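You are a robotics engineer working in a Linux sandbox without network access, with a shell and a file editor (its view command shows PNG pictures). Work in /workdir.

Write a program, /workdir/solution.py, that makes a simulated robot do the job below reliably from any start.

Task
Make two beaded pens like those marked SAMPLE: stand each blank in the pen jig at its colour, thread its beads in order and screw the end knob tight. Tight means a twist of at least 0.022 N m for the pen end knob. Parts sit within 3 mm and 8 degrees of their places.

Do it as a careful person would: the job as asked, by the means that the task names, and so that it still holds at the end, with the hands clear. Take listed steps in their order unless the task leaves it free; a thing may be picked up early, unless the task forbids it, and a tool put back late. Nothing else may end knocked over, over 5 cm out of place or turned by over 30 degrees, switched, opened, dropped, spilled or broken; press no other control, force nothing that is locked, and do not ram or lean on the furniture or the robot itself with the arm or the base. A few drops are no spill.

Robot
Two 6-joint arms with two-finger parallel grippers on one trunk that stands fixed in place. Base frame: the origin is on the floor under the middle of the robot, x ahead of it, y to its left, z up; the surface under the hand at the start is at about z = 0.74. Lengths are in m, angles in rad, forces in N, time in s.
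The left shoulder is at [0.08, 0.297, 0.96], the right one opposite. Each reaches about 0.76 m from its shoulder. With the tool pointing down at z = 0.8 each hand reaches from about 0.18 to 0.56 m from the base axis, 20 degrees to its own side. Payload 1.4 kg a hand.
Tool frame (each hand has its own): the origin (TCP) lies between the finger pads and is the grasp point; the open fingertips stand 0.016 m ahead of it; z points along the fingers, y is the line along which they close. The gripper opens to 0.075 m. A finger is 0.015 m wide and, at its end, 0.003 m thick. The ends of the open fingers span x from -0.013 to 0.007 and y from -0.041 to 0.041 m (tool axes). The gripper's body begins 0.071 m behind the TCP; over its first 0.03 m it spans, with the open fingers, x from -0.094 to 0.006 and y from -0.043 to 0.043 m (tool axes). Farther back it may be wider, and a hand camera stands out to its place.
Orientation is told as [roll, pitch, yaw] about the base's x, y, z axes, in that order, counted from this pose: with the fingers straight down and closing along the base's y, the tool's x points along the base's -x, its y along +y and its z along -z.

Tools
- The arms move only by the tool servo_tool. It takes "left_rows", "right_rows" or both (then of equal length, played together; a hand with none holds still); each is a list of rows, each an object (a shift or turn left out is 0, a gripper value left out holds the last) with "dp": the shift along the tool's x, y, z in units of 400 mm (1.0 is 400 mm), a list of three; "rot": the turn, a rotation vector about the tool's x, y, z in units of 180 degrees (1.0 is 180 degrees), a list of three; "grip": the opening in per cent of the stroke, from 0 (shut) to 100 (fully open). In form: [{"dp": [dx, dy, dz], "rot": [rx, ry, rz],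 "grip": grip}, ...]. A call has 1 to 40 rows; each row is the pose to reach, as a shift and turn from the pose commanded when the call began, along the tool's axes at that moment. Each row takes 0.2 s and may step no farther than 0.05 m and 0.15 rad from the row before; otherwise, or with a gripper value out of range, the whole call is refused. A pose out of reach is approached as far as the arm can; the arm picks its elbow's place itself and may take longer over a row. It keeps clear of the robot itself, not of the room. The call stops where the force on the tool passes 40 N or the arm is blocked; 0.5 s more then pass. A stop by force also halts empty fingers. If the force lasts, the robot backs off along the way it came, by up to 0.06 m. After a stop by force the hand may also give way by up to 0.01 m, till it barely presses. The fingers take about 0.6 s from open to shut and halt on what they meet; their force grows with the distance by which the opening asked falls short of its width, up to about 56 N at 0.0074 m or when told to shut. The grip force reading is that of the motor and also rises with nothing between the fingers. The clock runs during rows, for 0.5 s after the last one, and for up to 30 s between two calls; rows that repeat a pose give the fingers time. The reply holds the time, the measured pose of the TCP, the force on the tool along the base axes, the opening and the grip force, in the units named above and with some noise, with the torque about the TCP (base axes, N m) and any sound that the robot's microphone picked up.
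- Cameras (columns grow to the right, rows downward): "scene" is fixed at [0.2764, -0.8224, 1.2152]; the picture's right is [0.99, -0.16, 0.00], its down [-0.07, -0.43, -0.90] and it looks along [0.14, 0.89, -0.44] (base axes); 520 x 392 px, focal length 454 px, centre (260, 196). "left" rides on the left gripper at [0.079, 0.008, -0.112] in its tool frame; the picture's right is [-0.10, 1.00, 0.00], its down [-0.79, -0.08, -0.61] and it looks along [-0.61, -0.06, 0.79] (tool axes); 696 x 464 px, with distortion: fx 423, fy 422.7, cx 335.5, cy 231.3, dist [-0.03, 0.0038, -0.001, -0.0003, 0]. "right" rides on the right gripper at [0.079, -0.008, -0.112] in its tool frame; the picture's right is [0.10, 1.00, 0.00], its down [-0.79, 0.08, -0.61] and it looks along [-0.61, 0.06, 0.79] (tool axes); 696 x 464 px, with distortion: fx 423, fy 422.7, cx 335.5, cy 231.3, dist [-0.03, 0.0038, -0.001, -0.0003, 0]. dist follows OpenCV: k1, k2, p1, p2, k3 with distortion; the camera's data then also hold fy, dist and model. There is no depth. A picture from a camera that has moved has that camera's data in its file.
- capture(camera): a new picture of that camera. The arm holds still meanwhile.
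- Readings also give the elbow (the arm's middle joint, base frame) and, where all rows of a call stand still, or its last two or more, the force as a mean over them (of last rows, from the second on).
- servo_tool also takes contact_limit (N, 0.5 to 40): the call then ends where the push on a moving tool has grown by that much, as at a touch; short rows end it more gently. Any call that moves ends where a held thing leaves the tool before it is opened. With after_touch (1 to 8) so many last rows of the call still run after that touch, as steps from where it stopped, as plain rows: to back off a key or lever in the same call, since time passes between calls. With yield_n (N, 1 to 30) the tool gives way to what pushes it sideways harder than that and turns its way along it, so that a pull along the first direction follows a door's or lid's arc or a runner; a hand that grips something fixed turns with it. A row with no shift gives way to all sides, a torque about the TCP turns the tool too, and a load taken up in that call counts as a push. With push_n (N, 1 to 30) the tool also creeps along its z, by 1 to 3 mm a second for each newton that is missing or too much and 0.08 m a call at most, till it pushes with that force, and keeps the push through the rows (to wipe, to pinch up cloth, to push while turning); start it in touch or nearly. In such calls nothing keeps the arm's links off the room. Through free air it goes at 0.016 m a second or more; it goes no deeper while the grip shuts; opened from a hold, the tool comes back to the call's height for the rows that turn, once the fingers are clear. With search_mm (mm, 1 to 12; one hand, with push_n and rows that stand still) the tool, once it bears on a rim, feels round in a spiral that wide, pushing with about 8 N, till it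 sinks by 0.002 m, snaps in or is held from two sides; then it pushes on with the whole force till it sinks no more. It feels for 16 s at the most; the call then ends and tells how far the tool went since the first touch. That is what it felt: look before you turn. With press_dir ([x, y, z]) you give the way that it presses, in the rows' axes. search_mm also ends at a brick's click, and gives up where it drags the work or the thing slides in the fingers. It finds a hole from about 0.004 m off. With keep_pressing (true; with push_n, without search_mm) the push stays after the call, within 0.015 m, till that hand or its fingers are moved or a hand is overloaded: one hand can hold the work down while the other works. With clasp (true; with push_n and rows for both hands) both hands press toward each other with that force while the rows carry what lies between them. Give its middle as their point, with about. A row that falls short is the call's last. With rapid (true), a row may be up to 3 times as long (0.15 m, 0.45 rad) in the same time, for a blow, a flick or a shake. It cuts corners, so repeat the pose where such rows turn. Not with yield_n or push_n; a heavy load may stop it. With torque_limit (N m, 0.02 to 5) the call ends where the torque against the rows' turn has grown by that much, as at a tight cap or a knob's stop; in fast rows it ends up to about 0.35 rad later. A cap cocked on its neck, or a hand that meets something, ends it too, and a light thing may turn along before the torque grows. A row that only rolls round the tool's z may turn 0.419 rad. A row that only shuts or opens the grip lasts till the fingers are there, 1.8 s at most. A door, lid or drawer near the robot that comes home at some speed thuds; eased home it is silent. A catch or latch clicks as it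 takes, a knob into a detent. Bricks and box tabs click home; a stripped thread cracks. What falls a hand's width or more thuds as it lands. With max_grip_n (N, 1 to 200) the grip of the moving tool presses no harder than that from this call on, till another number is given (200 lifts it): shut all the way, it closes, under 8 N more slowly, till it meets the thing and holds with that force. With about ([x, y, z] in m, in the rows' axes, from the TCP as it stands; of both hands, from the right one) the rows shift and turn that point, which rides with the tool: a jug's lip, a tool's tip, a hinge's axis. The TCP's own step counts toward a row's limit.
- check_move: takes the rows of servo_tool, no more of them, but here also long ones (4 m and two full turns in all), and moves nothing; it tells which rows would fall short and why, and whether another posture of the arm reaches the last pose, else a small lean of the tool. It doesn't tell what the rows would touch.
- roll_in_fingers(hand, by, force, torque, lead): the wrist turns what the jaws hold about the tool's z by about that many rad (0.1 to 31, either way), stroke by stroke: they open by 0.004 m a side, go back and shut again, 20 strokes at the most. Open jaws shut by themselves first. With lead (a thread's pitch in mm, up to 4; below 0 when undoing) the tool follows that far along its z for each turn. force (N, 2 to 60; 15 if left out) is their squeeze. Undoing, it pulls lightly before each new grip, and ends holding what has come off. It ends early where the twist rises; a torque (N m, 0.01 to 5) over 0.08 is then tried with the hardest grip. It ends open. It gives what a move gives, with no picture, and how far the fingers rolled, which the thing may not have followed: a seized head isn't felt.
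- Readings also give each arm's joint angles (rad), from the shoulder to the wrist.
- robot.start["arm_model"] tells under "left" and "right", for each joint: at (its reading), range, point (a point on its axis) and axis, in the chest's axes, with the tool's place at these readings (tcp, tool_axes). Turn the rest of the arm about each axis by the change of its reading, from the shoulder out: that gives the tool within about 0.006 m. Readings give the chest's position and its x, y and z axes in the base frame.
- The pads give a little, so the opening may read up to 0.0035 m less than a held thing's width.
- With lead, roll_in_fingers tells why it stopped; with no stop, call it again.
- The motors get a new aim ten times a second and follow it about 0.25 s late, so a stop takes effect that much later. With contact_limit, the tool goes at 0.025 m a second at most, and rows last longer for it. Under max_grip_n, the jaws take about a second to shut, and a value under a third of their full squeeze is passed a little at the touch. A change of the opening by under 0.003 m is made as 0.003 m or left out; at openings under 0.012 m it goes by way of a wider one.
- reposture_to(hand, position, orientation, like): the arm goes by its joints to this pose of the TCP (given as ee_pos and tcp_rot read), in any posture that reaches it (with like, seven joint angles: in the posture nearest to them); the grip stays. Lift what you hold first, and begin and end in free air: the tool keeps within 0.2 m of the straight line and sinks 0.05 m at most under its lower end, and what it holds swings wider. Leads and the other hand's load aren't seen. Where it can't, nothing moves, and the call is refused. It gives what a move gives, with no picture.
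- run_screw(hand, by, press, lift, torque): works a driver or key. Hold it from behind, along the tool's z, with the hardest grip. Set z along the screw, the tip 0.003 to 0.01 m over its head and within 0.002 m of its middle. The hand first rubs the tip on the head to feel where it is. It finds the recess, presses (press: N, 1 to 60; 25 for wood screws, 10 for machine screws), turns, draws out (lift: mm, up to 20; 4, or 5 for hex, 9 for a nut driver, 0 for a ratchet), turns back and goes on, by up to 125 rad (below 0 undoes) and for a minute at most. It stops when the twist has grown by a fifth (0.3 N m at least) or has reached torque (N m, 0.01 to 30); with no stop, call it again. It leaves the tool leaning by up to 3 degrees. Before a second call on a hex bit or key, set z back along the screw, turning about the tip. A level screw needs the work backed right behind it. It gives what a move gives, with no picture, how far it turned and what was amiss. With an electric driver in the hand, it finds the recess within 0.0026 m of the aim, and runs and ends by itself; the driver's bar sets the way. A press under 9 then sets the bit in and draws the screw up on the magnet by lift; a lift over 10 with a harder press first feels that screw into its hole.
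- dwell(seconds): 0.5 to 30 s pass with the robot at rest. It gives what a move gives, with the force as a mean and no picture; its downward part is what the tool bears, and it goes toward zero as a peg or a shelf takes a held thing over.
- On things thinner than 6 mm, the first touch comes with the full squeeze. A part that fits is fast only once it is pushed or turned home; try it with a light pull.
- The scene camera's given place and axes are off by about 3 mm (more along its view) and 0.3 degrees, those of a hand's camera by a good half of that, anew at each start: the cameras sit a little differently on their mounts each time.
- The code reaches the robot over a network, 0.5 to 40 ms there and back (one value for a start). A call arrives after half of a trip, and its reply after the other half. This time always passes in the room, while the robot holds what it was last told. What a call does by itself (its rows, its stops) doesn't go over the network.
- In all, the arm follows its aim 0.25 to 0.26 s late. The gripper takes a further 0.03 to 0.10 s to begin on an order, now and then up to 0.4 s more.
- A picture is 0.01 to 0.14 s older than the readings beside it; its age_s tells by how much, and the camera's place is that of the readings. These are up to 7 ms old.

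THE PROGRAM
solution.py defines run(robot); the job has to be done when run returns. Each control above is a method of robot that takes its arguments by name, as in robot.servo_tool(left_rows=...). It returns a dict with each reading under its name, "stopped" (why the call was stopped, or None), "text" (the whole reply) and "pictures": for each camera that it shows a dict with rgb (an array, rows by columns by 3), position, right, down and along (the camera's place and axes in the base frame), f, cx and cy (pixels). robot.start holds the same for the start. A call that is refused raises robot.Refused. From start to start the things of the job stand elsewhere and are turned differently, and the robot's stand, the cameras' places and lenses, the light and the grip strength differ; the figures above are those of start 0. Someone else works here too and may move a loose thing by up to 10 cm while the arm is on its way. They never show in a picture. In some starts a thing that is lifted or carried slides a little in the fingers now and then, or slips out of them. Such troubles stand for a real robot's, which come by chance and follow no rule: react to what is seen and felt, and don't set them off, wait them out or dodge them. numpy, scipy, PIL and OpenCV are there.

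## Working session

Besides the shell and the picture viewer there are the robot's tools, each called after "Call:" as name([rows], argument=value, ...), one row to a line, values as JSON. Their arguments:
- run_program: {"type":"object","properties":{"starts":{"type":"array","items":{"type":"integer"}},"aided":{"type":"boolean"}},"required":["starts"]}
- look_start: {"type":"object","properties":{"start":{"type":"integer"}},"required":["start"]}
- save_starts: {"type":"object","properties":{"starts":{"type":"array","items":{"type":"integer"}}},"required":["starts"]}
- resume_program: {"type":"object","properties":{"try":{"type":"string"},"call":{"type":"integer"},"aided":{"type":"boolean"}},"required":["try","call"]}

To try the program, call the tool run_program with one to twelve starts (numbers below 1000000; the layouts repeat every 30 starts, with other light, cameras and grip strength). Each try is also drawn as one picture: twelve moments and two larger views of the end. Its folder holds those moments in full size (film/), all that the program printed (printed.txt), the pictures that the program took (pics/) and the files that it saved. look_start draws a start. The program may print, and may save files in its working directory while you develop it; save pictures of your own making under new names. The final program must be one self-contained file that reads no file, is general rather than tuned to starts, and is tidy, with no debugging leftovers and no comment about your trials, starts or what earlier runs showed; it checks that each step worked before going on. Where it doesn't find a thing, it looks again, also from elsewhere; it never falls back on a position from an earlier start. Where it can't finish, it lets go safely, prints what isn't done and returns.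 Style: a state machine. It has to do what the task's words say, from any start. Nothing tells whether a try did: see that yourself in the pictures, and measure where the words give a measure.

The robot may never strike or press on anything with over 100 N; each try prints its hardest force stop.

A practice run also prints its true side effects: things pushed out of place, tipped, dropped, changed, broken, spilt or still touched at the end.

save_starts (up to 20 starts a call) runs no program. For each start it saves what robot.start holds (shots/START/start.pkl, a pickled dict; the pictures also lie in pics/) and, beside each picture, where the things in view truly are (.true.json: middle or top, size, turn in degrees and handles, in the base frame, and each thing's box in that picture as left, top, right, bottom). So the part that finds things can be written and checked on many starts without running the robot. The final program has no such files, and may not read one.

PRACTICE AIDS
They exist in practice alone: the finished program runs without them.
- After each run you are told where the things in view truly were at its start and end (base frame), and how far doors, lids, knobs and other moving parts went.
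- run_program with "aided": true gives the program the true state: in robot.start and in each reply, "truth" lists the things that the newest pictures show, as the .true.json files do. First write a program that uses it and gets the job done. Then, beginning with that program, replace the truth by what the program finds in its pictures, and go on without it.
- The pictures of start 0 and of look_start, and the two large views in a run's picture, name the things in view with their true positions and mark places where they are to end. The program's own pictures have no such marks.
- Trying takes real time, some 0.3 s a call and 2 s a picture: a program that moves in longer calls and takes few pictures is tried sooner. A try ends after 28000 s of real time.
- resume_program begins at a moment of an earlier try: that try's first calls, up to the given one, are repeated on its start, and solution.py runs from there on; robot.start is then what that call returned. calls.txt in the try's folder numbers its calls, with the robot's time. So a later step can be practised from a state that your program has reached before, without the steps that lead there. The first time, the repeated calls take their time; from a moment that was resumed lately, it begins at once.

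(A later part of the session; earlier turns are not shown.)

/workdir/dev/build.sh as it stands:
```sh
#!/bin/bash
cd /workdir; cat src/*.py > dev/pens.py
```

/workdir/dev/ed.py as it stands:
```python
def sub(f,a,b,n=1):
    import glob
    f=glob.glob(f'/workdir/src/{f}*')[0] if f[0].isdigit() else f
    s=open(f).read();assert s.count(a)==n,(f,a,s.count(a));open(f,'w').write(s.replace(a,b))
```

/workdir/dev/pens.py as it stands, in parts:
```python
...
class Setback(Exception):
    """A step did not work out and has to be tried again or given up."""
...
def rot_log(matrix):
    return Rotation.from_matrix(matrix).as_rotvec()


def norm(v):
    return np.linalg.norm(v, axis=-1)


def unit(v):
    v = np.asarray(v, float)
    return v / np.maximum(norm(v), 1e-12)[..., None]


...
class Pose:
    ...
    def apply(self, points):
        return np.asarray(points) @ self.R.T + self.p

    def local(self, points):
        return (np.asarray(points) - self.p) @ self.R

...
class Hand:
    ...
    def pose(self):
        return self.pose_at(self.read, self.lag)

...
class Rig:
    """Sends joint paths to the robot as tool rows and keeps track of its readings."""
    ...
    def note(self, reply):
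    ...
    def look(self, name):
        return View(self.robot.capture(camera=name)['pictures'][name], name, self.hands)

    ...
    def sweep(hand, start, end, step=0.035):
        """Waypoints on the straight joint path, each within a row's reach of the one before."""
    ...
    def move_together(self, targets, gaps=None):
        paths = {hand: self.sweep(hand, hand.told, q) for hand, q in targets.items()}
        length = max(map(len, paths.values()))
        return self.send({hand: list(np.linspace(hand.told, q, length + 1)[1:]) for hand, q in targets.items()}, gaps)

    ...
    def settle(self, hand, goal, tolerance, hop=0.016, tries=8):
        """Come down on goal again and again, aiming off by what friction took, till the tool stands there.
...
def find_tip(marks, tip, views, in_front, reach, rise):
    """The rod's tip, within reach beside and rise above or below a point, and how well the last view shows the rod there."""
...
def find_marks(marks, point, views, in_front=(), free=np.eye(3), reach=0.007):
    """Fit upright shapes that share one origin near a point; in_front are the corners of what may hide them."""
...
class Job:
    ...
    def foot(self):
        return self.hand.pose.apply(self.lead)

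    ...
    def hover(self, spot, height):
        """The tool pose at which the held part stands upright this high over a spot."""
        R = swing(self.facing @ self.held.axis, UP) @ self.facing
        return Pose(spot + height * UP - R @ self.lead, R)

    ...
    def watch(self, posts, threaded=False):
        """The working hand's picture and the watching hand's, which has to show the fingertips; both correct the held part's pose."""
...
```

```bash
cd /workdir && cat src/75_look*; grep -n "joint 6" -B3 -A3 runs/039_start63/log.txt | cut -c1-420 | head -60
```

```text
# ---------------------------------------------------------------- close looks

NO_TURN = np.eye(3)
SIDEWAYS = np.diag([1.0, 1.0, 0.0])


def across(view, point):
    """The two directions in which a picture shows a point move, as columns."""
    return swing(UP, point - view.camera.p) @ SIDEWAYS


def far_finger(view, tool):
    return 1 if tool.local(view.camera.p)[1] < 0 else -1


def register(view, hand, outline):
    """Shift a watching camera till the model of a hand's fingertips covers them. False if they do not show."""
    tool, gap = view.tools[hand.name]
    hidden = view.cover(2, but=[(hand.name, -1), (hand.name, 1)])
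    patches = [Patch(view, tool, Kind('fingertip', BLACK, finger_corners(gap, sign, 0, 2), bores=(), cut=(-1,)),
                     hidden | view.mask([outline] * (sign == far_finger(view, tool)), 4), 0.014) for sign in (-1, 1)]
    fit = track(patches, tool, 0.01, trust=0.06, free=across(view, tool.p))
    view.shift(tool.p - fit.pose.p)
    return fit.score > 0.25


def near_cover(book, eye):
    """The cover of a book that is turned to an eye; the pale pages beside it may not show."""
    return dataclasses.replace(book, points=book.points[book.points[:, 1] * eye[1] > 0], bores=())


def follow_held(part, hand, views, threaded):
    """Fit a part that a hand holds; its pose is given, and corrected, in the tool's axes.

    The hand's own picture comes first and fixes the line on which the part lies. A watching camera tells
    its place on that line, and is shifted by what is left over, so that it measures from the part itself."""
    tool, own = hand.pose, views[0]
    kind = dataclasses.replace(part.kind, bores=()) if threaded else part.kind
    pose = tool @ part.pose
    front = side = kind
    if kind.colour is WHITE:
        front, side = dataclasses.replace(kind, colour=ANY_COLOUR), dataclasses.replace(kind, colour=Contrast, ribbed=False)

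    def refit(patches, pose, reach, trust, stretch=np.eye(3)):
        """Fit what one picture shows: a shift across its sight line and, of a blank, the lean about that line."""
        axes = patches[0].frame.R
        spin = heading(axes[:, 2] @ pose.R) * kind.blank
        return track(patches, Pose(pose.p, pose.R @ rot_z(spin)), reach, (0.05 * kind.blank, 0, 0), trust, stretch @ axes @ SIDEWAYS)

    patches = [Patch(own, pose, front, own.cover(1), 0.011)]
    fit = refit(patches, pose, 0.005, 0.15)
    pose = fit.pose
    for view in views[1:]:
        hidden = view.cover(1, but=[(hand.name, far_finger(view, tool))])
        flat, ray = across(view, pose.p), unit(pose.p - own.camera.p)
        slant = flat @ flat.T @ ray
        stretch = np.eye(3) + (0.4 + 1.6 * kind.blank) * np.outer(slant, slant)
        shapes = [side] + [near_cover(side, pose.local(view.camera.p))] * (part.kind is BOOK)
        seen = refit([Patch(view, pose, shape, hidden, 0.013 + 0.01 * kind.blank) for shape in shapes], pose, 0.006, 0.08, stretch).pose
        pose = pose.turned(swing(pose.R[:, 2], seen.R[:, 2]), tool.apply(GRIP))
        offset = flat @ flat.T @ (seen.p - pose.p)
        slide = offset @ slant / (slant @ slant + 0.1)
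        slide *= (0.6 + 0.4 * (abs(slide) > 0.004)) * (norm(offset - slide * slant) < 0.0012 + 0.4 * kind.blank * norm(offset))
        pose = pose.shifted(slide * ray)
        view.shift(slide * slant - offset)
        patches += [Patch(view, pose, shape, hidden, 0.011) for shape in shapes]
        pose = track(patches, pose, 0.001, trust=0.5).pose
    part.pose = tool.inverse() @ pose
    return fit


def squared_up(kind, pose):
    """A part's pose in tool axes once the pads have shut on it and turned it flat against them."""
    if kind.points is BALL:
        return pose.shifted([0, -pose.p[1], 0])
    closing = pose.R[1]
    kept = np.eye(3)[abs(closing).argmax()] if kind.square or abs(closing[2]) > 0.7 else np.array([1, 1, 0])
    grip = pose.local(GRIP)[2] * UP * kind.blank
    pose = pose.turned(swing(pose.R @ (closing * kept), [0, 1, 0]), pose.apply(grip))
    return pose.shifted([0, -pose.apply(grip)[1], 0])


def share_in_view(outline, finger, sight):
    """How much of a held part shows beside the finger in front of it, seen along a sight line."""
    part, cover = (cv2.convexHull(np.float32(points @ swing(UP, sight)[:, :2] / MM)) for points in (outline, finger))
    return 1 - cv2.intersectConvexConvex(part, cover)[0] / cv2.contourArea(part)


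def follow_loose(part, views, solids, height):
    """Fit a resting part again from the pictures of the hand that comes for it, if they show it.

    The nearest has the last word; along its sight line, the height at which the part should rest counts for half."""
    standing = part.kind.blank and part.upright
    kind = stub(part.kind) if standing else part.kind
    if kind is KNOB:        # it mirrors the dark fingers
        kind = dataclasses.replace(kind, colour=ANY_COLOUR)
    patches = patches_of(kind, part.pose.p, views, solids, margin=0.014)
    if not patches:
        return part.pose
    tilt = 0 if part.upright else 0.08
    fit = track(patches, part.pose, 0.008, (tilt, tilt, 0.08 * kind.square), 0.12)
    near = track(patches[:1], fit.pose, 0.006, trust=0.15, free=patches[0].frame.R @ SIDEWAYS)
    if max(fit.quality, near.quality) < kind.least:
        raise Setback(f'the {kind.name} is no longer where it was')
    ray = patches[0].frame.R[:, 2]
    return near.pose.shifted(0.5 * ray * (height - near.pose.p[2]) * ray[2] / max(ray[2] ** 2, 0.3) * (not kind.blank))


def lowered(kind, drop):
    """A kind of part about an origin that lies so far above its middle."""
    return dataclasses.replace(kind, points=kind.points - drop * UP, bores=())


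def rod_marks(beads, free):
    """What shows of a pen near the rod's tip, as kinds with their origin at that tip."""
    marks = [Kind('rod', BRASS, lathe((1.5, -length / MM), (1.5, 0)), bores=(), cut=(-1,)) for length in (min(free, 0.03), 0.005)]
    return marks + [lowered(kind, free + kind.height / 2) for kind in beads[-1:] if free < 0.012]


def find_tip(marks, tip, views, in_front, reach, rise):
    """The rod's tip, within reach beside and rise above or below a point, and how well the last view shows the rod there."""
    beyond = Kind('rod', BRASS, lathe((1.5, 1.5), (1.5, 6)), bores=(), cut=(-1, 1))
    patches = [[Patch(view, Pose(tip, NO_TURN), kind, view.cover(1) | view.mask([in_front], 2), reach + 0.006)
                for kind in [beyond] + marks] for view in views]

    def doubt(positions, rotations):
        goes_on = np.mean([np.maximum(own[0].match(positions, rotations)[0], 0) for own in patches], 0)
        return 0.4 * goes_on + 0.0006 / reach * np.log1p((norm(positions - tip) / (3 * MM)) ** 2 / 2)

    guesses = [pose for high in np.arange(-rise, rise + MM, 2 * MM) for pose in scatter(tip + high * UP, reach, MM)]
    pose = fit_pose([patch for own in patches for patch in own[1:]], guesses, np.diag([MM, MM, min(rise, MM)]), doubt=doubt).pose
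    score, seen = np.mean([patch.match(pose.p[None], pose.R[None]) for patch in patches[-1][1:]], 0)
    return pose.p, score[0] / max(seen[0], 0.35)


def find_marks(marks, point, views, in_front=(), free=np.eye(3), reach=0.007):
    """Fit upright shapes that share one origin near a point; in_front are the corners of what may hide them."""
    prior = Pose(point, NO_TURN)
    patches = []
    for view in views:
        hidden = view.cover(1) | view.mask(in_front, 2)
        patches += [Patch(view, prior, kind, hidden, max(reach, 0.007) + 0.004) for kind in marks]
    return track(patches, prior, reach, trust=0.0006 / reach, free=free)
320-   588 locate green ball q2.31 at[484.8 -36.7 748.3] tilt0 e[-1.2 -0.7  0.3] T180
321-== 588 pick ('teal', 4) t726 real812
322-   grasp right -50/35 g14 z1>16/35
323:   TEXT 589 right hand would fall short: row 29, 30, 31, 32, 33, 34, 35 (row 29: joint 6 at its end (1 is at the shoulder); short by 0.004 m and 2.793 rad; another posture of the arm reaches the last pose)
324:   TEXT 590 right hand would fall short: row 29, 30, 31, 32, 33, 34, 35 (row 29: joint 6 at its end (1 is at the shoulder); short by 0.004 m and 2.793 rad; another posture of the arm reaches the last pose)
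325:   TEXT 591 right hand would fall short: row 27, 28, 29, 30, 31, 32 (row 27: joint 6 at its end (1 is at the shoulder); short by 0.005 m and 2.81 rad; another posture of the arm reaches the last pose)
326:   TEXT 592 right hand would fall short: row 27, 28, 29, 30, 31, 32 (row 27: joint 6 at its end (1 is at the shoulder); short by 0.005 m and 2.81 rad; another posture of the arm reaches the last pose)
327-pick: no free way for the right hand
328-== 592 recover ('teal', 4) t726 real820
329-   601 shows_part teal 3 True
```

```bash
cd /workdir && sh dev/build.sh && cat > solution.py <<'EOT'
import sys;sys.path.insert(0,'/workdir/dev')
from pens import *
def run(robot):
    rig=Rig(robot);h=rig.right
    a=h.rest.copy();a[5]=-1.8;b=h.rest.copy();b[5]=1.8;b[1]+=0.1;b[4]+=0.3
    rig.move_together({h:a})
    path=rig.sweep(h,a,b);print(len(path))
    rows=rig.rows(h,path)
    un=copy.deepcopy(rows);prev=np.zeros(3)
    for r in un['right_rows']:
        v=np.array(r['rot']);w=v-2*unit(v)
        prev=v if norm(v-prev)<norm(w-prev) else w;r['rot']=prev.tolist()
    print(np.round(un['right_rows'][-1]['rot'],2),np.round(rows['right_rows'][-1]['rot'],2))
    for n,r in (('wrapped',rows),('unwrapped',un)):
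        try: print(n,robot.check_move(**r)['text'][:300])
        except Exception as e: print(n,'refused',e)
    for n,r in (('unwrapped',un),('wrapped',rows)):
        try:
            x=robot.servo_tool(**r);print(n,x['stopped'],x['right_joint angles'],b.round(3));break
        except Exception as e: print(n,'refused',e)
EOT
```

```text
(no output)
```

Call:
run_program(starts=[0])

```text
start 0: the program ran to its end; ended at 9 s after 4 calls; force stops 0; side effects: none; picture: runs/040_start0/film.png
truly, at the start (base frame, m): pink pen blank middle [0.628, 0.148, 0.827], turned -69.0 degrees; cream ball bead middle [0.507, -0.273, 0.756], turned -90.0 degrees; gold spacer bead middle [0.331, -0.286, 0.744], turned -99.0 degrees; red book bead middle [0.427, 0.199, 0.759], turned -85.0 degrees; gold spacer bead middle [0.435, -0.091, 0.744], turned 151.0 degrees; pink ball bead middle [0.433, 0.034, 0.748], turned 176.0 degrees; teal pen blank middle [0.606, 0.204, 0.827], turned -69.0 degrees; purple cube bead middle [0.431, 0.153, 0.755], turned -85.0 degrees; yellow daisy bead middle [0.397, -0.357, 0.745], turned 22.0 degrees; white barrel bead middle [0.39, -0.192, 0.75], turned 99.0 degrees; gold spacer bead middle [0.447, -0.168, 0.752], turned 131.0 degrees; green ball bead middle [0.623, 0.038, 0.748], turned 132.0 degrees; pen end knob middle [0.423, 0.244, 0.756], turned -85.0 degrees; pen end knob middle [0.383, 0.149, 0.756], turned -85.0 degrees; blue ball bead middle [0.375, 0.24, 0.756], turned -85.0 degrees; bead board middle [0.405, 0.174, 0.746], turned -85.0 degrees
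truly, at the end (base frame, m): pink pen blank middle [0.628, 0.148, 0.827], turned -69.0 degrees; cream ball bead middle [0.507, -0.273, 0.756], turned -90.0 degrees; gold spacer bead middle [0.331, -0.286, 0.744], turned -99.0 degrees; red book bead middle [0.427, 0.199, 0.759], turned -85.0 degrees; gold spacer bead middle [0.435, -0.091, 0.744], turned 151.0 degrees; pink ball bead middle [0.433, 0.034, 0.748], turned 176.0 degrees; teal pen blank middle [0.606, 0.204, 0.827], turned -69.0 degrees; purple cube bead middle [0.431, 0.153, 0.755], turned -85.0 degrees; yellow daisy bead middle [0.397, -0.357, 0.745], turned 22.0 degrees; white barrel bead middle [0.39, -0.192, 0.75], turned 99.0 degrees; gold spacer bead middle [0.447, -0.168, 0.752], turned 131.0 degrees; green ball bead middle [0.623, 0.038, 0.748], turned 132.0 degrees; pen end knob middle [0.423, 0.244, 0.756], turned -85.0 degrees; pen end knob middle [0.383, 0.149, 0.756], turned -85.0 degrees; blue ball bead middle [0.375, 0.24, 0.756], turned -85.0 degrees; bead board middle [0.405, 0.174, 0.746], turned -85.0 degrees
27
[0.17 0.06 1.13] [-0.13 -0.04 -0.85]
wrapped right hand would fall short: row 24, 25, 26, 27 (row 24: joint 6 at its end (1 is at the shoulder); short by 0.004 m and 2.653 rad; another posture of the arm reaches the last pose)
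unwrapped every row is in reach
unwrapped None [-0.129, -0.161, 0.0, 1.962, 1.145, 1.833, 1.803] [-0.134 -0.159  1.961  1.142  1.831  1.8  ]
```

```bash
cd /workdir && cat > tmp/e1.py <<'EOT'
import sys;sys.path.insert(0,'dev')
from ed import sub
# unwrap
sub('30','''        grip = {} if gap is None else {'grip': float(np.clip(100 * gap / FULL_GAP, 0, 100))}
        return {f'{hand.name}_rows': [{'dp': (s.p / 0.4).tolist(), 'rot': (rot_log(s.R) / math.pi).tolist(), **grip} for s in steps]}
''','''        grip = {} if gap is None else {'grip': float(np.clip(100 * gap / FULL_GAP, 0, 100))}
        rows, last = [], np.zeros(3)
        for step in steps:
            turn = rot_log(step.R) / math.pi
            last = turn - 2 * unit(turn) if norm(turn - last) > 1.5 else turn       # no jump at half a turn
            rows.append({'dp': (step.p / 0.4).tolist(), 'rot': last.tolist(), **grip})
        return {f'{hand.name}_rows': rows}
''')
# thuds
sub('30','''        self.note(robot.start)
        for hand''','''        self.thuds = 0      # things heard to fall
        self.note(robot.start)
        for hand''')
# put_on
sub('80','''            tip = seen
            for _ in range(3):
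                rig.settle(hand, self.hover(tip + aside, height), 0.0005)
                tip = find_tip(marks, tip, self.watch(posts), self.outline, 0.003, 0.002)[0]
''','''            if quality < 0.6:
                raise Setback(f'the rod of the {name} pen is not seen')
            tip = seen
            for _ in range(3):
                rig.settle(hand, self.hover(tip + aside, height), 0.0005)
                seen, quality = find_tip(marks, tip, self.watch(posts), self.outline, 0.003, 0)
                tip = seen if quality > 0.6 else tip
''')
sub('80','''            rod = find_tip(marks, tip, self.watch(posts, threaded=True), self.outline, 0.005, 0)[0]
            if tip[2] - self.foot[2] > least and norm((self.foot - rod)[:2]) < 0.0022:
''','''            seen, quality = find_tip(marks, tip, self.watch(posts, threaded=True), self.outline, 0.005, 0)
            if quality > 0.4 and tip[2] - self.foot[2] > least and norm((self.foot - seen)[:2]) < 0.0022:
''')
EOT
python tmp/e1.py; grep -h "SOUND" runs/03[5-9]*/log.txt | sed 's/SOUND [0-9]*//' | sort | uniq -c | sort -rn | head; grep -n "start_knob" -A32 runs/039_start63/log.txt | grep -n "find_marks" | head; cat src/50_parts*
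```

```text
      4     heard: thud
17:389-   749 find_marks pink ball q1.63 seen0.89 d[ 0.9 -0.8 -0.6] at[ 501.6 -104.9  894.7] foot[ 2.7  0.7 11.9]
18:390-   754 find_marks pink ball q1.63 seen0.88 d[1.6 0.7 2.9] at[ 498.3 -105.2  901.2] foot[ 1.4  0.1 12.5]
20:392-   762 find_marks pink blank q1.44 seen1.00 d[1.4 2.5 0. ] at[ 498.5 -102.7  795. ]
23:395-   773 find_marks pink ball q0.74 seen0.72 d[ 0.3 -0.5  0.7] at[ 497.4 -105.6  915.5]
24:396-   775 find_marks pink ball q1.11 seen0.48 d[3.6 1.1 0.5] at[ 500.7 -104.1  915.3]
47:422-   830 find_marks green ball q1.65 seen0.83 d[ 1.7 -0.2 -0.6] at[ 500.6 -175.   894.4] foot[ 1.4 -0.1 12.2]
48:423-   834 find_marks green ball q1.67 seen0.82 d[1.1 0.2 2.6] at[ 500.4 -174.6  900.2] foot[ 0.5 -0.3 12.8]
50:425-   842 find_marks teal blank q1.14 seen1.00 d[0.3 3.6 0. ] at[ 497.6 -171.4  795. ]
53:428-   854 find_marks green ball q1.33 seen0.86 d[0.1 1.1 1. ] at[ 497.4 -173.9  916. ]
54:429-   856 find_marks green ball q1.18 seen1.00 d[2.  0.8 1. ] at[ 499.3 -174.2  916. ]
# ---------------------------------------------------------------- parts and their outlines

@dataclass(frozen=True)
class Colour:
    """A range of hue (degrees), saturation and brightness (the table has 100)."""
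    hue: float
    spread: float
    pale: float
    vivid: float = 2.0
    dark: float = 22.0
    bright: float = 999.0
    bleaches: bool = False      # in strong light it shows as white

    def likeness(self, hsv):
        off = abs((hsv[..., 0] - self.hue + 180) % 360 - 180)
        terms = [(self.spread - off) / (0.4 * self.spread), (hsv[..., 1] - self.pale) / (0.03 + 0.25 * abs(self.pale)),
                 (self.vivid - hsv[..., 1]) / 0.06, (hsv[..., 2] - self.dark) / (1 + 0.25 * self.dark),
                 (self.bright - hsv[..., 2]) / (0.3 * self.bright)]
        glare = [(hsv[..., 2] - 135) / 30, (0.2 - hsv[..., 1]) / 0.06]
        return np.maximum(np.clip(terms, 0, 1).prod(0), self.bleaches * np.clip(glare, 0, 1).prod(0)).astype(np.float32)


class Contrast:
    """Stands in for the colour of a colourless part in a hand: lighter than the fingers and unlike the wall behind."""

    @staticmethod
    def likeness(hsv):
        fingers, wall = np.percentile(hsv[..., 2], (15, 70)) + 1
        terms = [(hsv[..., 2] / fingers - 1.4) / 0.4, (abs(hsv[..., 2] / wall - 1) - 0.04) / 0.1]
        return cv2.morphologyEx(np.clip(terms, 0, 1).prod(0).astype(np.float32), cv2.MORPH_OPEN, np.ones((5, 5)))


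def lathe(*profile):
    """Points of a solid of revolution from pairs of radius and height in mm."""
    turns = np.arange(18) * 20 * DEG
    return np.array([(r * math.cos(a), r * math.sin(a), z) for r, z in profile for a in turns]) * [1.008 * MM, 1.008 * MM, MM]


def block(size, bevel):
    corners = np.array(list(itertools.product((-0.5, 0.5), repeat=3)))
    return np.vstack([corners * (np.array(size) - 2 * bevel * (1 - face)) for face in np.eye(3)]) * MM


@dataclass(eq=False)
class Kind:
    """A sort of part: its colour and the points whose hull is its shape, with z along its bore."""
    name: str
    colour: Colour
    points: np.ndarray
    bores: tuple = (-1, 1)      # the ends at which a hole shows
    square: bool = False        # it has to be gripped by opposite faces
    cut: tuple = ()             # the ends at which the shape merely leaves off
    ribbed: bool = False        # it has a ribbed dome
    blank: bool = False
    least: float = 0.55         # a poorer fit than this shows something else

    @property
    def size(self):
        return np.ptp(self.points, axis=0)

    @property
    def middle(self):
        return self.points.min(0) + self.size / 2

    @property
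    def height(self):
        return self.size[2]

    @property
    def radius(self):
        return norm(self.points[:, :2]).max()

    def unsteadiness(self, rotations):
        """From 0 where the part lies on a face or on its side to 1 where it needs something to lean on."""
        up = rotations[:, 2]
        steady = (up ** 4).sum(1) if self.square else up[:, 2] ** 4 + (1 - up[:, 2] ** 2) ** 2
        upside_down = np.maximum(-up[:, 2] - 0.2, 0) * (len(self.bores) == 1)
        return np.sqrt(np.maximum(2 - 2 * steady, 0)) * (self.points is not BALL) * (1 + 2 * self.ribbed) + 10 * upside_down


BALL = lathe(*[(math.sqrt(81 - z * z), z) for z in (-8, -6.2, -3.4, 0, 3.4, 6.2, 8)])
CUBE = block((15, 15, 15), 0.7)
PINK, TEAL = Colour(345, 22, 0.2), Colour(178, 30, 0.2)
WOOD, BRASS = Colour(30, 14, 0.28), Colour(44, 22, 0.16)
WHITE, BLACK, ANY_COLOUR = Colour(0, 999, -1, 0.18, 106), Colour(0, 999, -1, 0.38, 0, 70), Colour(0, 999, -1, dark=-1)
GOLD = Kind('gold spacer', Colour(40, 15, 0.42), lathe((6.6, -4), (8, -2.6), (8, 2.6), (6.6, 4)))
KNOB = Kind('end knob', WHITE, bores=(-1,), ribbed=True, least=0.45,
            points=lathe((6.2, -7.75), (6.9, -7), (6.9, 0.8), (6.2, 3.8), (4.5, 6.1), (2.2, 7.4), (0, 7.75)))
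CREAM = Kind('cream ball', Colour(48, 34, 0.055, 0.34, 65, bleaches=True), BALL)
DAISY = Kind('yellow daisy', Colour(52, 19, 0.24), lathe((9, -5), (10.1, -3.8), (10.1, 3.8), (9, 5)))
BARREL = Kind('white barrel', WHITE, lathe((5, -10.5), (6.6, -6.5), (7.4, -2.2), (7.4, 2.2), (6.6, 6.5), (5, 10.5)))
BOOK = Kind('red book', Colour(0, 14, 0.48), block((17.8, 11.8, 21.8), 0.7), square=True)
BEADS = [GOLD, CREAM, DAISY, BARREL, BOOK,
         Kind('pink ball', Colour(340, 19, 0.2, 0.68), BALL),
         Kind('green ball', Colour(116, 36, 0.2), BALL),
         Kind('blue ball', Colour(218, 24, 0.3), BALL),
         Kind('purple cube', Colour(270, 26, 0.26), CUBE, square=True),
         Kind('orange cube', Colour(24, 12, 0.5), CUBE, square=True)]
LOOKALIKES = [(CREAM, BARREL, KNOB), (GOLD, DAISY)]
# A blank's origin is the middle of its barrel.
BLANK_FOOT, BLANK_COLLAR, BLANK_TIP = -0.049, 0.039, 0.115
BLANKS = {name: Kind(f'{name} blank', colour, lathe((6, -35), (6, 35)), bores=(), blank=True)
          for name, colour in (('pink', PINK), ('teal', TEAL))}
ROD, ROD_MIDDLE = Kind('rod', BRASS, lathe((1.5, -38), (1.5, 38)), bores=()), 0.077 * UP
RINGS = {name: Kind(f'{name} ring', colour, lathe((14, 0)), bores=())
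         for name, colour in (('pink', Colour(328, 44, 0.08)), ('teal', TEAL))}
HOLDER = Kind('blank holder', WOOD, block((120, 60, 40), 0), bores=())
BOARD = Kind('bead board', Colour(36, 24, 0.16), block((180, 95, 12), 0), bores=())


def to_hsv(rgb):
    return cv2.cvtColor(np.ascontiguousarray(rgb, np.float32), cv2.COLOR_RGB2HSV)


def blur(image, sigma):
    return cv2.GaussianBlur(image, (0, 0), sigma)


def slopes(image):
    return [cv2.Sobel(image, cv2.CV_32F, *order, scale=0.125) for order in ((1, 0), (0, 1))]


class Patch:
    """The piece of a picture where a part is expected, seen head-on, as evidence for that kind of part."""
    RAYS = np.stack([np.cos(np.arange(48) * 7.5 * DEG), np.sin(np.arange(48) * 7.5 * DEG)], 1).astype(np.float32)
    SIDES = RAYS[np.arange(48) % 3 != 2] @ rot_z(3.75 * DEG)[:2, :2].astype(np.float32)

    def __init__(self, view, pose, kind, hidden, margin=0.012):
        self.kind, self.middle = kind, kind.middle
        self.points = kind.points - self.middle
        point = pose.apply(self.middle)
        ahead = unit(point - view.camera.p)
        right = unit(np.cross(ahead, UP + 0.001))
        self.frame = Pose(view.camera.p, np.array([right, np.cross(ahead, right), ahead]).T)
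        self.close = view.scale(point) > 1.7 / MM
        self.step = max(0.3 * MM, 0.7 / view.scale(point), norm(self.points).max() / 110)
        self.zoom = norm(point - view.camera.p) / self.step
        self.half = int((norm(self.points).max() + margin) / self.step)
        grid = (np.moveaxis(np.mgrid[:2 * self.half + 1, :2 * self.half + 1][::-1], 0, -1) - self.half) * self.step
        pixels = view.project(point + grid @ self.frame.R[:, :2].T)
        self.rgb = sample(view.balanced(), pixels)
        clear = np.float32(view.inside(pixels, 1) & (sample(np.float32(hidden), pixels) < 0.01))
        inner = blur(cv2.erode(clear, np.ones((3, 3))), 1.0) ** 2
        usual = np.median(self.rgb.max(2)[clear > 0]) if clear.any() else 100
        likeness = kind.colour.likeness(to_hsv(blur(self.rgb, 0.7) * (100 / np.clip(usual, 40, 125))))
        shade = np.log(blur(self.rgb, 1.0) + 12)
        light = shade.mean(2, keepdims=True)
        across, down = slopes(np.dstack([light, 1.5 * (shade - light)]))
        xx, yy, xy = (across * across).sum(2), (down * down).sum(2), (across * down).sum(2)
        peak = cv2.dilate(xx + yy, np.ones((5, 5))) + 0.012 ** 2
        self.edges = np.dstack([(xx - yy) / peak, 2 * xy / peak, *(3.6 * s for s in slopes(blur(likeness, 1.3)))]) * inner[..., None]
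        self.grain = np.dstack([blur(self.edges[..., :2], 1.3), light, clear])
        self.area = np.dstack([blur(likeness * clear, 1.5), clear, light])

    def pixels(self, local):
        return (local[..., :2] / local[..., 2:] * self.zoom + self.half).astype(np.float32)

    def outline(self, centres, axes):
        """For each pose: the middle in the patch, and points and normals around the outline."""
        middle = self.pixels(centres)[:, None]
        corners = self.pixels(centres[:, None] + self.points @ axes.transpose(0, 2, 1)) - middle
        rim = np.take_along_axis(corners, (corners @ self.RAYS.T).argmax(1)[..., None], 1)
        chords = np.roll(rim, -1, 1) - rim
        lengths = norm(chords).astype(float) + 1e-4
        walked = np.cumsum(lengths / lengths.sum(1, keepdims=True))
        wanted = (np.arange(len(rim) * 40) + 0.5) / 40
        k = np.searchsorted(walked, wanted)
        left = (walked[k] - wanted) * np.repeat(lengths.sum(1), 40)
        along = unit(chords.reshape(-1, 2)[k])
        points = (rim + chords).reshape(-1, 2)[k] - left[:, None] * along
        return middle, points.reshape(-1, 40, 2), (along[:, ::-1] * [1, -1]).reshape(-1, 40, 2)

    def colouring(self, centres):
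        """For upright parts at these places: the share of the near side that has their colour, less that beside them."""
        near = -unit(level(self.frame.R[:, 2]))
        radius, height = self.kind.size[:2].mean() / 2, self.kind.height
        face = [0.9 * radius * rot_z(turn) @ near + rise * height * UP
                for turn in np.linspace(-0.8, 0.8, 5) for rise in np.linspace(-0.35, 0.35, 5)]
        beside = [(self.kind.radius + 1.2 * MM) * sign * self.frame.R[:, 0] for sign in (-1, 1)]
        face, beside = (sample(self.area, self.pixels(self.frame.local(centres[:, None] + spots)))[..., 0].mean(1)
                        for spots in (face, beside))
        return face - 0.5 * beside

    @staticmethod
    def across(edges, normal):
        """From 1 where an edge in the picture runs across the normal to -1 where it runs along it."""
        x, y = normal[..., 0], normal[..., 1]
        return (x * x - y * y) * edges[..., 0] + 2 * x * y * edges[..., 1]

    def ribs(self, centres, axes):
        """How well the picture shows a dome with rough ribs above a smoothly shaded skirt, judged along circles."""
        ring, pole = self.RAYS @ axes[:, :, :2].transpose(0, 2, 1), axes[:, None, :, 2]
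        score = 0
        for latitude, drop, weight in ((0.7, 0, 0.25), (0.4, 0, 0.2), (0.15, 0, 0.2), (0, 0.5, 0.2), (0, 2.5, -0.4), (0, 5.5, -0.25)):
            outward = math.cos(latitude) * ring + math.sin(latitude) * pole
            points = centres[:, None] + (0.7 - drop) * MM * pole + 6.9 * MM * outward
            facing = np.maximum(-(outward * unit(points)).sum(2) - 0.25, 0)
            grain = sample(self.grain, self.pixels(points))
            bend = 2 * grain[..., 2] - np.roll(grain[..., 2], 1, 1) - np.roll(grain[..., 2], -1, 1)
            worth = weight * (np.tanh((bend / 0.06) ** 2) - 0.3) - 0.24 * (weight < 0) * self.across(grain, unit(pole[..., :2]))
            score += (worth * grain[..., 3] * facing).sum(1) / (facing.sum(1) + 2)
        return score

    def match(self, positions, rotations):
        """How well the part in each of these poses explains the patch, and how much of its outline is in view."""
        centres, axes = self.frame.local(positions + rotations @ self.middle), self.frame.R.T @ rotations
        middle, rim, normal = self.outline(centres, axes)
        bore = axes[:, :, 2]
        counts = np.ones(rim.shape[:2])
        for end in self.kind.cut:
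            counts *= end * (normal * unit(bore[:, None, :2])).sum(2) < 0.3
        if self.kind.ribbed and self.kind.colour is WHITE:      # where it faces down, bright metal mirrors the table
            counts *= np.clip(0.6 - normal[..., 1], 0.3, 1)
        edges = sample(self.edges, middle + rim)
        contour = self.across(edges, normal) - 0.6 * (normal * edges[..., 2:]).sum(2)
        inside, outside = sample(self.area, middle + 0.65 * rim), sample(self.area, middle + rim + 1.8 * MM / self.step * normal)
        score = ((contour + 0.6 * (inside[..., 0] - outside[..., 0])) * counts).sum(1) / counts.sum(1)
        for end in self.kind.bores:
            mouth = centres + end * self.kind.height / 2 * bore
            facing = np.clip((-end * (bore * unit(mouth)).sum(1) - 0.2) / 0.35, 0, 1)
            ring = self.RAYS[::6] @ axes[:, :, :2].transpose(0, 2, 1)
            hole, land = (sample(self.area, self.pixels(mouth[:, None] + r * ring)) for r in (1.1 * MM, 3.6 * MM))
            dark = np.tanh((land[..., 2] - hole[..., 2].mean(1, keepdims=True)) / 0.25) * land[..., 1] * hole[..., 1]
            score += 0.5 * facing * (np.sort(dark, 1)[:, :6].mean(1) - 0.25 * hole[..., 1].mean(1))
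        if self.kind.ribbed and self.close:
            score += self.ribs(centres, axes)
        return score, (sample(self.area, middle + rim)[..., 1] * counts).sum(1) / counts.sum(1)


@dataclass
class Fit:
    pose: Pose
    score: float        # the match, less the doubt about the pose
    quality: float      # the match of what is in view
    seen: float         # the share of the outline that is in view


def fit_pose(patches, guesses, spread, turn=(0, 0, 0), doubt=None, rounds=9, keep=4):
    """Climb from the best guesses to the pose that the patches show.

    spread maps unit noise to a shift, turn scales the noise about the part's own axes, and
    doubt(positions, rotations) is taken off the match."""
    random = np.random.default_rng(0)

    def judge(positions, rotations):
        score, seen = np.mean([patch.match(positions, rotations) for patch in patches], 0)
        return score - (doubt(positions, rotations) if doubt else 0), score, seen

    positions, rotations = np.array([g.p for g in guesses]), np.array([g.R for g in guesses])
    best = np.argsort(-judge(positions, rotations)[0])[:keep]
    positions, rotations = positions[best], rotations[best]
    brood = 120 // len(best)
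    for size in np.geomspace(1, 0.07, rounds):
        noise = random.normal(size=(len(best), brood, 6)) * size
        noise[:, 0] = 0
        noise[:, 1::3, 3:] = 0
        positions = (positions[:, None] + noise[..., :3] @ np.transpose(spread)).reshape(-1, 3)
        rotations = np.repeat(rotations, brood, 0) @ Rotation.from_rotvec(noise[..., 3:].reshape(-1, 3) * turn).as_matrix()
        worth, score, seen = judge(positions, rotations)
        best = worth.reshape(-1, brood).argmax(1) + brood * np.arange(len(best))
        positions, rotations = positions[best], rotations[best]
    k = worth[best].argmax()
    return Fit(Pose(positions[k], rotations[k]), worth[best[k]], score[best[k]] / max(seen[best[k]], 0.35), seen[best[k]])


def forgiving(patches, fit):
    """The same fit, judged with each picture allowed to be a little off."""
    offsets = np.array([(u, v, 0) for u in np.linspace(-2, 2, 9) for v in np.linspace(-2, 2, 9)])
    gains = []
    for patch in patches:
        score = patch.match(fit.pose.p + MM * offsets @ patch.frame.R.T, np.tile(fit.pose.R, (len(offsets), 1, 1)))[0]
        gains.append((score - 0.02 * norm(offsets) ** 2).max() - score[len(offsets) // 2])
    return Fit(fit.pose, fit.score + np.mean(gains), fit.quality + np.mean(gains) / max(fit.seen, 0.35), fit.seen)


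def track(patches, prior, reach, turn=(0, 0, 0), trust=0.25, free=np.eye(3)):
    """Fit a pose that is expected within reach of prior, along the columns of free, and within these turns about its own axes."""
    noise = np.random.default_rng(1).normal(size=(400, 6)) * np.linspace(0, 1, 400)[:, None]
    guesses = [Pose(prior.p + free @ n[:3] * reach / 2, prior.R @ rot_exp(n[3:] * turn)) for n in noise]

    def doubt(positions, rotations):
        shift = norm(positions - prior.p) / (3 * MM)
        twist = (2 - 2 * rotations[:, :, 2] @ prior.R[:, 2]) / (10 * DEG) ** 2
        return trust * (np.log1p(shift ** 2 / 2) + 0.6 * np.log1p(twist / 2))

    return fit_pose(patches, guesses, 1.5 * MM * free, np.minimum(turn, 0.1), doubt, 11)
```

```bash
cd /workdir && cat > tmp/e2.py <<'EOT'
import sys;sys.path.insert(0,'dev')
from ed import sub
sub('30','''        self.reply = reply
        for hand''','''        self.reply = reply
        self.thuds += 'thud' in reply.get('text', '')
        for hand''')
sub('80','''        seated, top = hand.aim, scene.pens[name][-1]
        below = hand.pose.local(find_marks([top], centre - (0.012 + top.height / 2) * UP, [rig.look(hand.name)], [self.outline]).pose.p)
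        low = hand.pose.p[2]
''','''        seated, top = hand.aim, scene.pens[name][-1]

        def find_bead(point, free):
            fit = find_marks([top], point, [rig.look(hand.name)], [self.outline], free)
            if fit.quality < 0.8 or norm((fit.pose.p - self.foot)[:2]) > 0.005:
                raise Setback(f'the {top.name} is not seen under the knob')
            return fit.pose.p

        below = hand.pose.local(find_bead(centre - (0.012 + top.height / 2) * UP, np.eye(3)))
        low = hand.pose.p[2]
''')
sub('80','''        view = rig.look(hand.name)
        rise = hand.pose.p[2] - low
        left = find_marks([top], hand.pose.apply(below) - rise / 2 * UP, [view], [self.outline], np.diag([0.3, 0.3, 1.0])).pose.p
        if hand.pose.apply(below)[2] - left[2] > rise / 2:
''','''        rise, along = hand.pose.p[2] - low, hand.pose.apply(below)
        if along[2] - find_bead(along - rise / 2 * UP, np.diag([0.3, 0.3, 1.0]))[2] > rise / 2:
''')
EOT
python tmp/e2.py; grep -h -A14 "start_knob" runs/03[6-9]*/log.txt | head -0; for d in runs/03[6-9]*; do awk '/^==/{s=$3} s=="start_knob" && /find_marks/{print FILENAME, $0}' $d/log.txt; done | cut -c1-170; grep -h -B3 -A3 "thud" runs/039_start76/log.txt | cut -c1-200 | head -40
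```

```text
runs/038_start60/log.txt    753 find_marks pink ball q1.75 seen0.90 d[ 0.3 -0.3 -0.2] at[497.3  -3.8 895.6] foot[ 1.2 -0.5 12. ]
runs/038_start60/log.txt    758 find_marks pink ball q1.71 seen0.88 d[0.6 0.4 4.6] at[495.2  -4.7 905. ] foot[ 0.7 -0.8 12.2]
runs/038_start60/log.txt    921 find_marks green ball q1.60 seen1.00 d[ 4.7  0.9 -0.2] at[502.9 -72.7 894.5] foot[-0.5 -0.8 12.5]
runs/038_start60/log.txt    927 find_marks green ball q1.56 seen0.98 d[1.3 0.6 4.4] at[498.4 -74.2 903.3] foot[-1.6 -1.2 12.6]
runs/038_start67/log.txt    734 find_marks pink ball q1.73 seen0.82 d[-2.5 -0.1 -1.3] at[497.8  -7.7 895.8] foot[ 0.4  0.8 13.2]
runs/038_start67/log.txt    737 find_marks pink ball q1.77 seen0.82 d[ 0.5 -0.5  2.7] at[497.8  -8.3 901.7] foot[-0.1  1.3 13.7]
runs/039_start61/log.txt    664 find_marks pink ball q1.64 seen0.89 d[-2.2 -3.2 -1.4] at[497.4 -59.1 893.8] foot[-0.   1.6 12.9]
runs/039_start61/log.txt    668 find_marks pink ball q1.63 seen0.89 d[ 0.3 -0.3  4.6] at[498.9 -57.6 903. ] foot[-0.2  1.9 13. ]
runs/039_start61/log.txt    742 find_marks green ball q1.58 seen0.85 d[ 2.2 -0.1 -0.3] at[ 500.4 -125.2  895.7] foot[ 0.1 -0.4 12.3]
runs/039_start61/log.txt    747 find_marks green ball q1.68 seen0.85 d[1.1 0.5 3.4] at[ 500.9 -124.9  903.2] foot[-0.9 -0.8 13.1]
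runs/039_start62/log.txt    682 find_marks pink ball q1.47 seen0.82 d[ 0.2 -0.9  0.6] at[499.9 -54.9 895. ] foot[ 0.9 -0.2 11.4]
runs/039_start62/log.txt    687 find_marks pink ball q1.55 seen0.81 d[0.3 0.2 3.7] at[497.7 -55.9 902.4] foot[ 0.7 -0.3 11.4]
runs/039_start62/log.txt    770 find_marks green ball q1.74 seen1.00 d[ 3.6  1.3 -0.9] at[ 505.3 -125.1  893. ] foot[-1.5 -1.  12.9]
runs/039_start62/log.txt    776 find_marks green ball q1.67 seen1.00 d[1.2 0.4 3.9] at[ 500.3 -127.5  900.5] foot[-2.3 -1.2 13. ]
runs/039_start63/log.txt    749 find_marks pink ball q1.63 seen0.89 d[ 0.9 -0.8 -0.6] at[ 501.6 -104.9  894.7] foot[ 2.7  0.7 11.9]
runs/039_start63/log.txt    754 find_marks pink ball q1.63 seen0.88 d[1.6 0.7 2.9] at[ 498.3 -105.2  901.2] foot[ 1.4  0.1 12.5]
runs/039_start63/log.txt    830 find_marks green ball q1.65 seen0.83 d[ 1.7 -0.2 -0.6] at[ 500.6 -175.   894.4] foot[ 1.4 -0.1 12.2]
runs/039_start63/log.txt    834 find_marks green ball q1.67 seen0.82 d[1.1 0.2 2.6] at[ 500.4 -174.6  900.2] foot[ 0.5 -0.3 12.8]
runs/039_start65/log.txt    1178 find_marks pink ball q1.73 seen0.85 d[ 1.1 -0.9 -2. ] at[499.9 -53.1 892.8] foot[-0.3 -0.3 13.6]
runs/039_start65/log.txt    1182 find_marks pink ball q1.71 seen0.85 d[0.6 0.4 2.8] at[500.1 -53.4 899. ] foot[-0.8 -0.6 14.1]
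runs/039_start65/log.txt    1280 find_marks green ball q1.65 seen0.82 d[ 4.4  1.4 -1.5] at[ 504.8 -123.8  892.9] foot[-1.1 -0.4 13.5]
runs/039_start65/log.txt    1286 find_marks green ball q1.70 seen0.82 d[2.2 1.3 2.9] at[ 502.8 -124.3  900.4] foot[-3.1 -1.5 15.2]
runs/039_start70/log.txt    647 find_marks pink ball q1.30 seen0.81 d[ 1.6 -2.5  0.3] at[502.7  -9.7 895.2] foot[-0.8  0.1 11.1]
runs/039_start70/log.txt    653 find_marks pink ball q1.38 seen0.83 d[ 0.9 -0.6  4.6] at[500.3  -7.4 904.1] foot[-1.4  0.5 11.2]
runs/039_start70/log.txt    734 find_marks green ball q1.40 seen0.85 d[ 3.6  0.5 -0.7] at[503.1 -74.1 894.2] foot[-0.7 -1.2 12.9]
runs/039_start70/log.txt    739 find_marks green ball q1.44 seen0.85 d[1.2 0.6 2.6] at[500.7 -74.9 900.1] foot[-1.7 -1.7 13.6]
runs/039_start76/log.txt    821 find_marks pink ball q1.33 seen0.88 d[-3.7 11.7  2.3] at[503.5  -3.1 894.4] foot[  5.3 -12.1   6.9]
runs/039_start76/log.txt    825 find_marks pink ball q1.62 seen1.00 d[-0.7 -1.3 -3. ] at[502.5  -3.5 895.3] foot[  6.  -10.8  13.8]
runs/039_start76/log.txt    978 find_marks pink ball q0.09 seen0.68 d[ 0.7 -0.   1.2] at[499.9 -34.4 886.1] foot[3.  0.7 5.2]
runs/039_start76/log.txt    982 find_marks pink ball q0.07 seen0.80 d[0.4 0.5 0.8] at[498.9 -34.  892.6] foot[ 2.6  0.2 10. ]
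runs/039_start76/log.txt    1114 find_marks green ball q1.56 seen1.00 d[-0.3 -4.6 -1.2] at[500.9 -79.1 894.8] foot[-0.6  1.9 13. ]
runs/039_start76/log.txt    1118 find_marks green ball q1.59 seen0.97 d[ 0.5 -0.6  2.9] at[500.1 -78.  900.7] foot[-1.   2.4 13.2]
runs/039_start78/log.txt    797 find_marks pink ball q1.76 seen0.85 d[ 2.4  1.3 -0.8] at[499.4 -54.2 894.3] foot[ 0.2  0.3 12.4]
runs/039_start78/log.txt    802 find_marks pink ball q1.79 seen0.85 d[1.  0.4 3.2] at[496.3 -55.5 900.9] foot[-0.6  0.  12.7]
runs/039_start78/log.txt    947 find_marks green ball q0.02 seen0.77 d[-1.5  2.1 -0.2] at[ 486.  -127.5  885.6] foot[ 0.9 -3.3  8.8]
runs/039_start78/log.txt    951 find_marks green ball q0.02 seen0.82 d[ 1.1 -0.5  2. ] at[ 485.9 -128.4  891.6] foot[-0.2 -2.8 11. ]
   974 find_tip q0.00 d[-0.3 -0.2  0. ] at[497.4 -34.1 898.8] foot[ 2.  -0.3 -1.8]
   978 find_marks pink ball q0.09 seen0.68 d[ 0.7 -0.   1.2] at[499.9 -34.4 886.1] foot[3.  0.7 5.2]
   982 find_marks pink ball q0.07 seen0.80 d[0.4 0.5 0.8] at[498.9 -34.  892.6] foot[ 2.6  0.2 10. ]
   SOUND 984 heard: thud
== 985 tighten ('pink', 6) t1172 real1376
   990 find_marks pink blank q1.39 seen1.00 d[1.1 1.5 0. ] at[500.2  -4.3 795. ]
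   992 settle n1 miss[-0.3 -0.6  1.1]awk: fatal: cannot open file `runs/036_start0/log.txt' for reading: No such file or directory
awk: fatal: cannot open file `runs/037_start0/log.txt' for reading: No such file or directory
```

```bash
cd /workdir && for d in runs/03[3-9]*; do [ -f $d/log.txt ] && awk -v d=$d '/^==/{s=$3;n=0} s=="start_knob" && /find_tip/{n++;l=$0} s=="start_knob" && /find_marks/ && l{print d, n, l; l=""}' $d/log.txt; done | cut -c6-170; grep -n -i "knob" runs/039_start61/*.txt | grep -v "^runs/039_start61/log" | head -5 | cut -c1-300
```

```text
038_start60 4    749 find_tip q1.23 d[0.3 0.2 0. ] at[496.8  -3.7 910.3] foot[ 0.4  0.3 -2.3]
038_start60 3    917 find_tip q1.02 d[-0.4  0.5  0. ] at[497.6 -73.9 909.2] foot[ 0.5  0.2 -2.3]
038_start67 4    730 find_tip q1.01 d[ 0.1 -1.1  0. ] at[500.5  -8.2 910.8] foot[-0.1  0.6 -1.6]
039_start61 4    660 find_tip q0.99 d[-0.3 -0.3  0. ] at[499.  -56.6 908.7] foot[ 0.6  0.7 -1.4]
039_start61 3    738 find_tip q1.00 d[-0.5  0.5  0. ] at[ 498.  -124.9  909.7] foot[ 0.2 -0.2 -1.5]
039_start62 4    678 find_tip q1.00 d[-0.5 -0.   0. ] at[499.1 -55.2 909. ] foot[ 0.6  1.  -2.4]
039_start62 4    766 find_tip q1.39 d[-0.6  1.1  0. ] at[ 501.5 -127.9  907.4] foot[ 0.3  1.5 -1.3]
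039_start63 4    745 find_tip q0.80 d[-0.8  0.3  0. ] at[ 499.4 -103.9  908.9] foot[ 1.4 -0.2 -1. ]
039_start63 3    826 find_tip q1.24 d[-0.5 -0.1  0. ] at[ 498.1 -175.   908.9] foot[ 0.8  0.2 -1.8]
039_start65 5    1174 find_tip q1.24 d[-0. -0.  0.] at[498.4 -53.2 908.8] foot[ 0.6  1.  -2.1]
039_start65 3    1276 find_tip q1.01 d[ 0.6 -0.3  0. ] at[ 500.6 -125.3  908.3] foot[-0.   0.1 -1.6]
039_start70 4    643 find_tip q0.92 d[1.4 0.8 0. ] at[501.5  -6.2 909.1] foot[-0.4 -1.1 -2.2]
039_start70 4    730 find_tip q1.04 d[-0.6  0.8  0. ] at[499.3 -74.5 908.8] foot[ 0.2 -0.1 -1.7]
039_start76 7    817 find_tip q1.46 d[2.7 2.3 0. ] at[505.6 -14.  905.1] foot[ 1.9 -0.8 -0.8]
039_start76 24    974 find_tip q0.00 d[-0.3 -0.2  0. ] at[497.4 -34.1 898.8] foot[ 2.  -0.3 -1.8]
039_start76 5    1110 find_tip q0.77 d[ 1.1 -1.1  0. ] at[502.4 -75.3 910. ] foot[-0.9  0.6 -1.3]
039_start78 3    793 find_tip q1.23 d[0.2 0.1 0. ] at[497.  -56.3 909.7] foot[ 0.1  0.9 -2.5]
039_start78 12    943 find_tip q0.09 d[-0.5 -0.9  0. ] at[ 487.  -130.6  902.7] foot[ 0.6  1.  -4.7]
```

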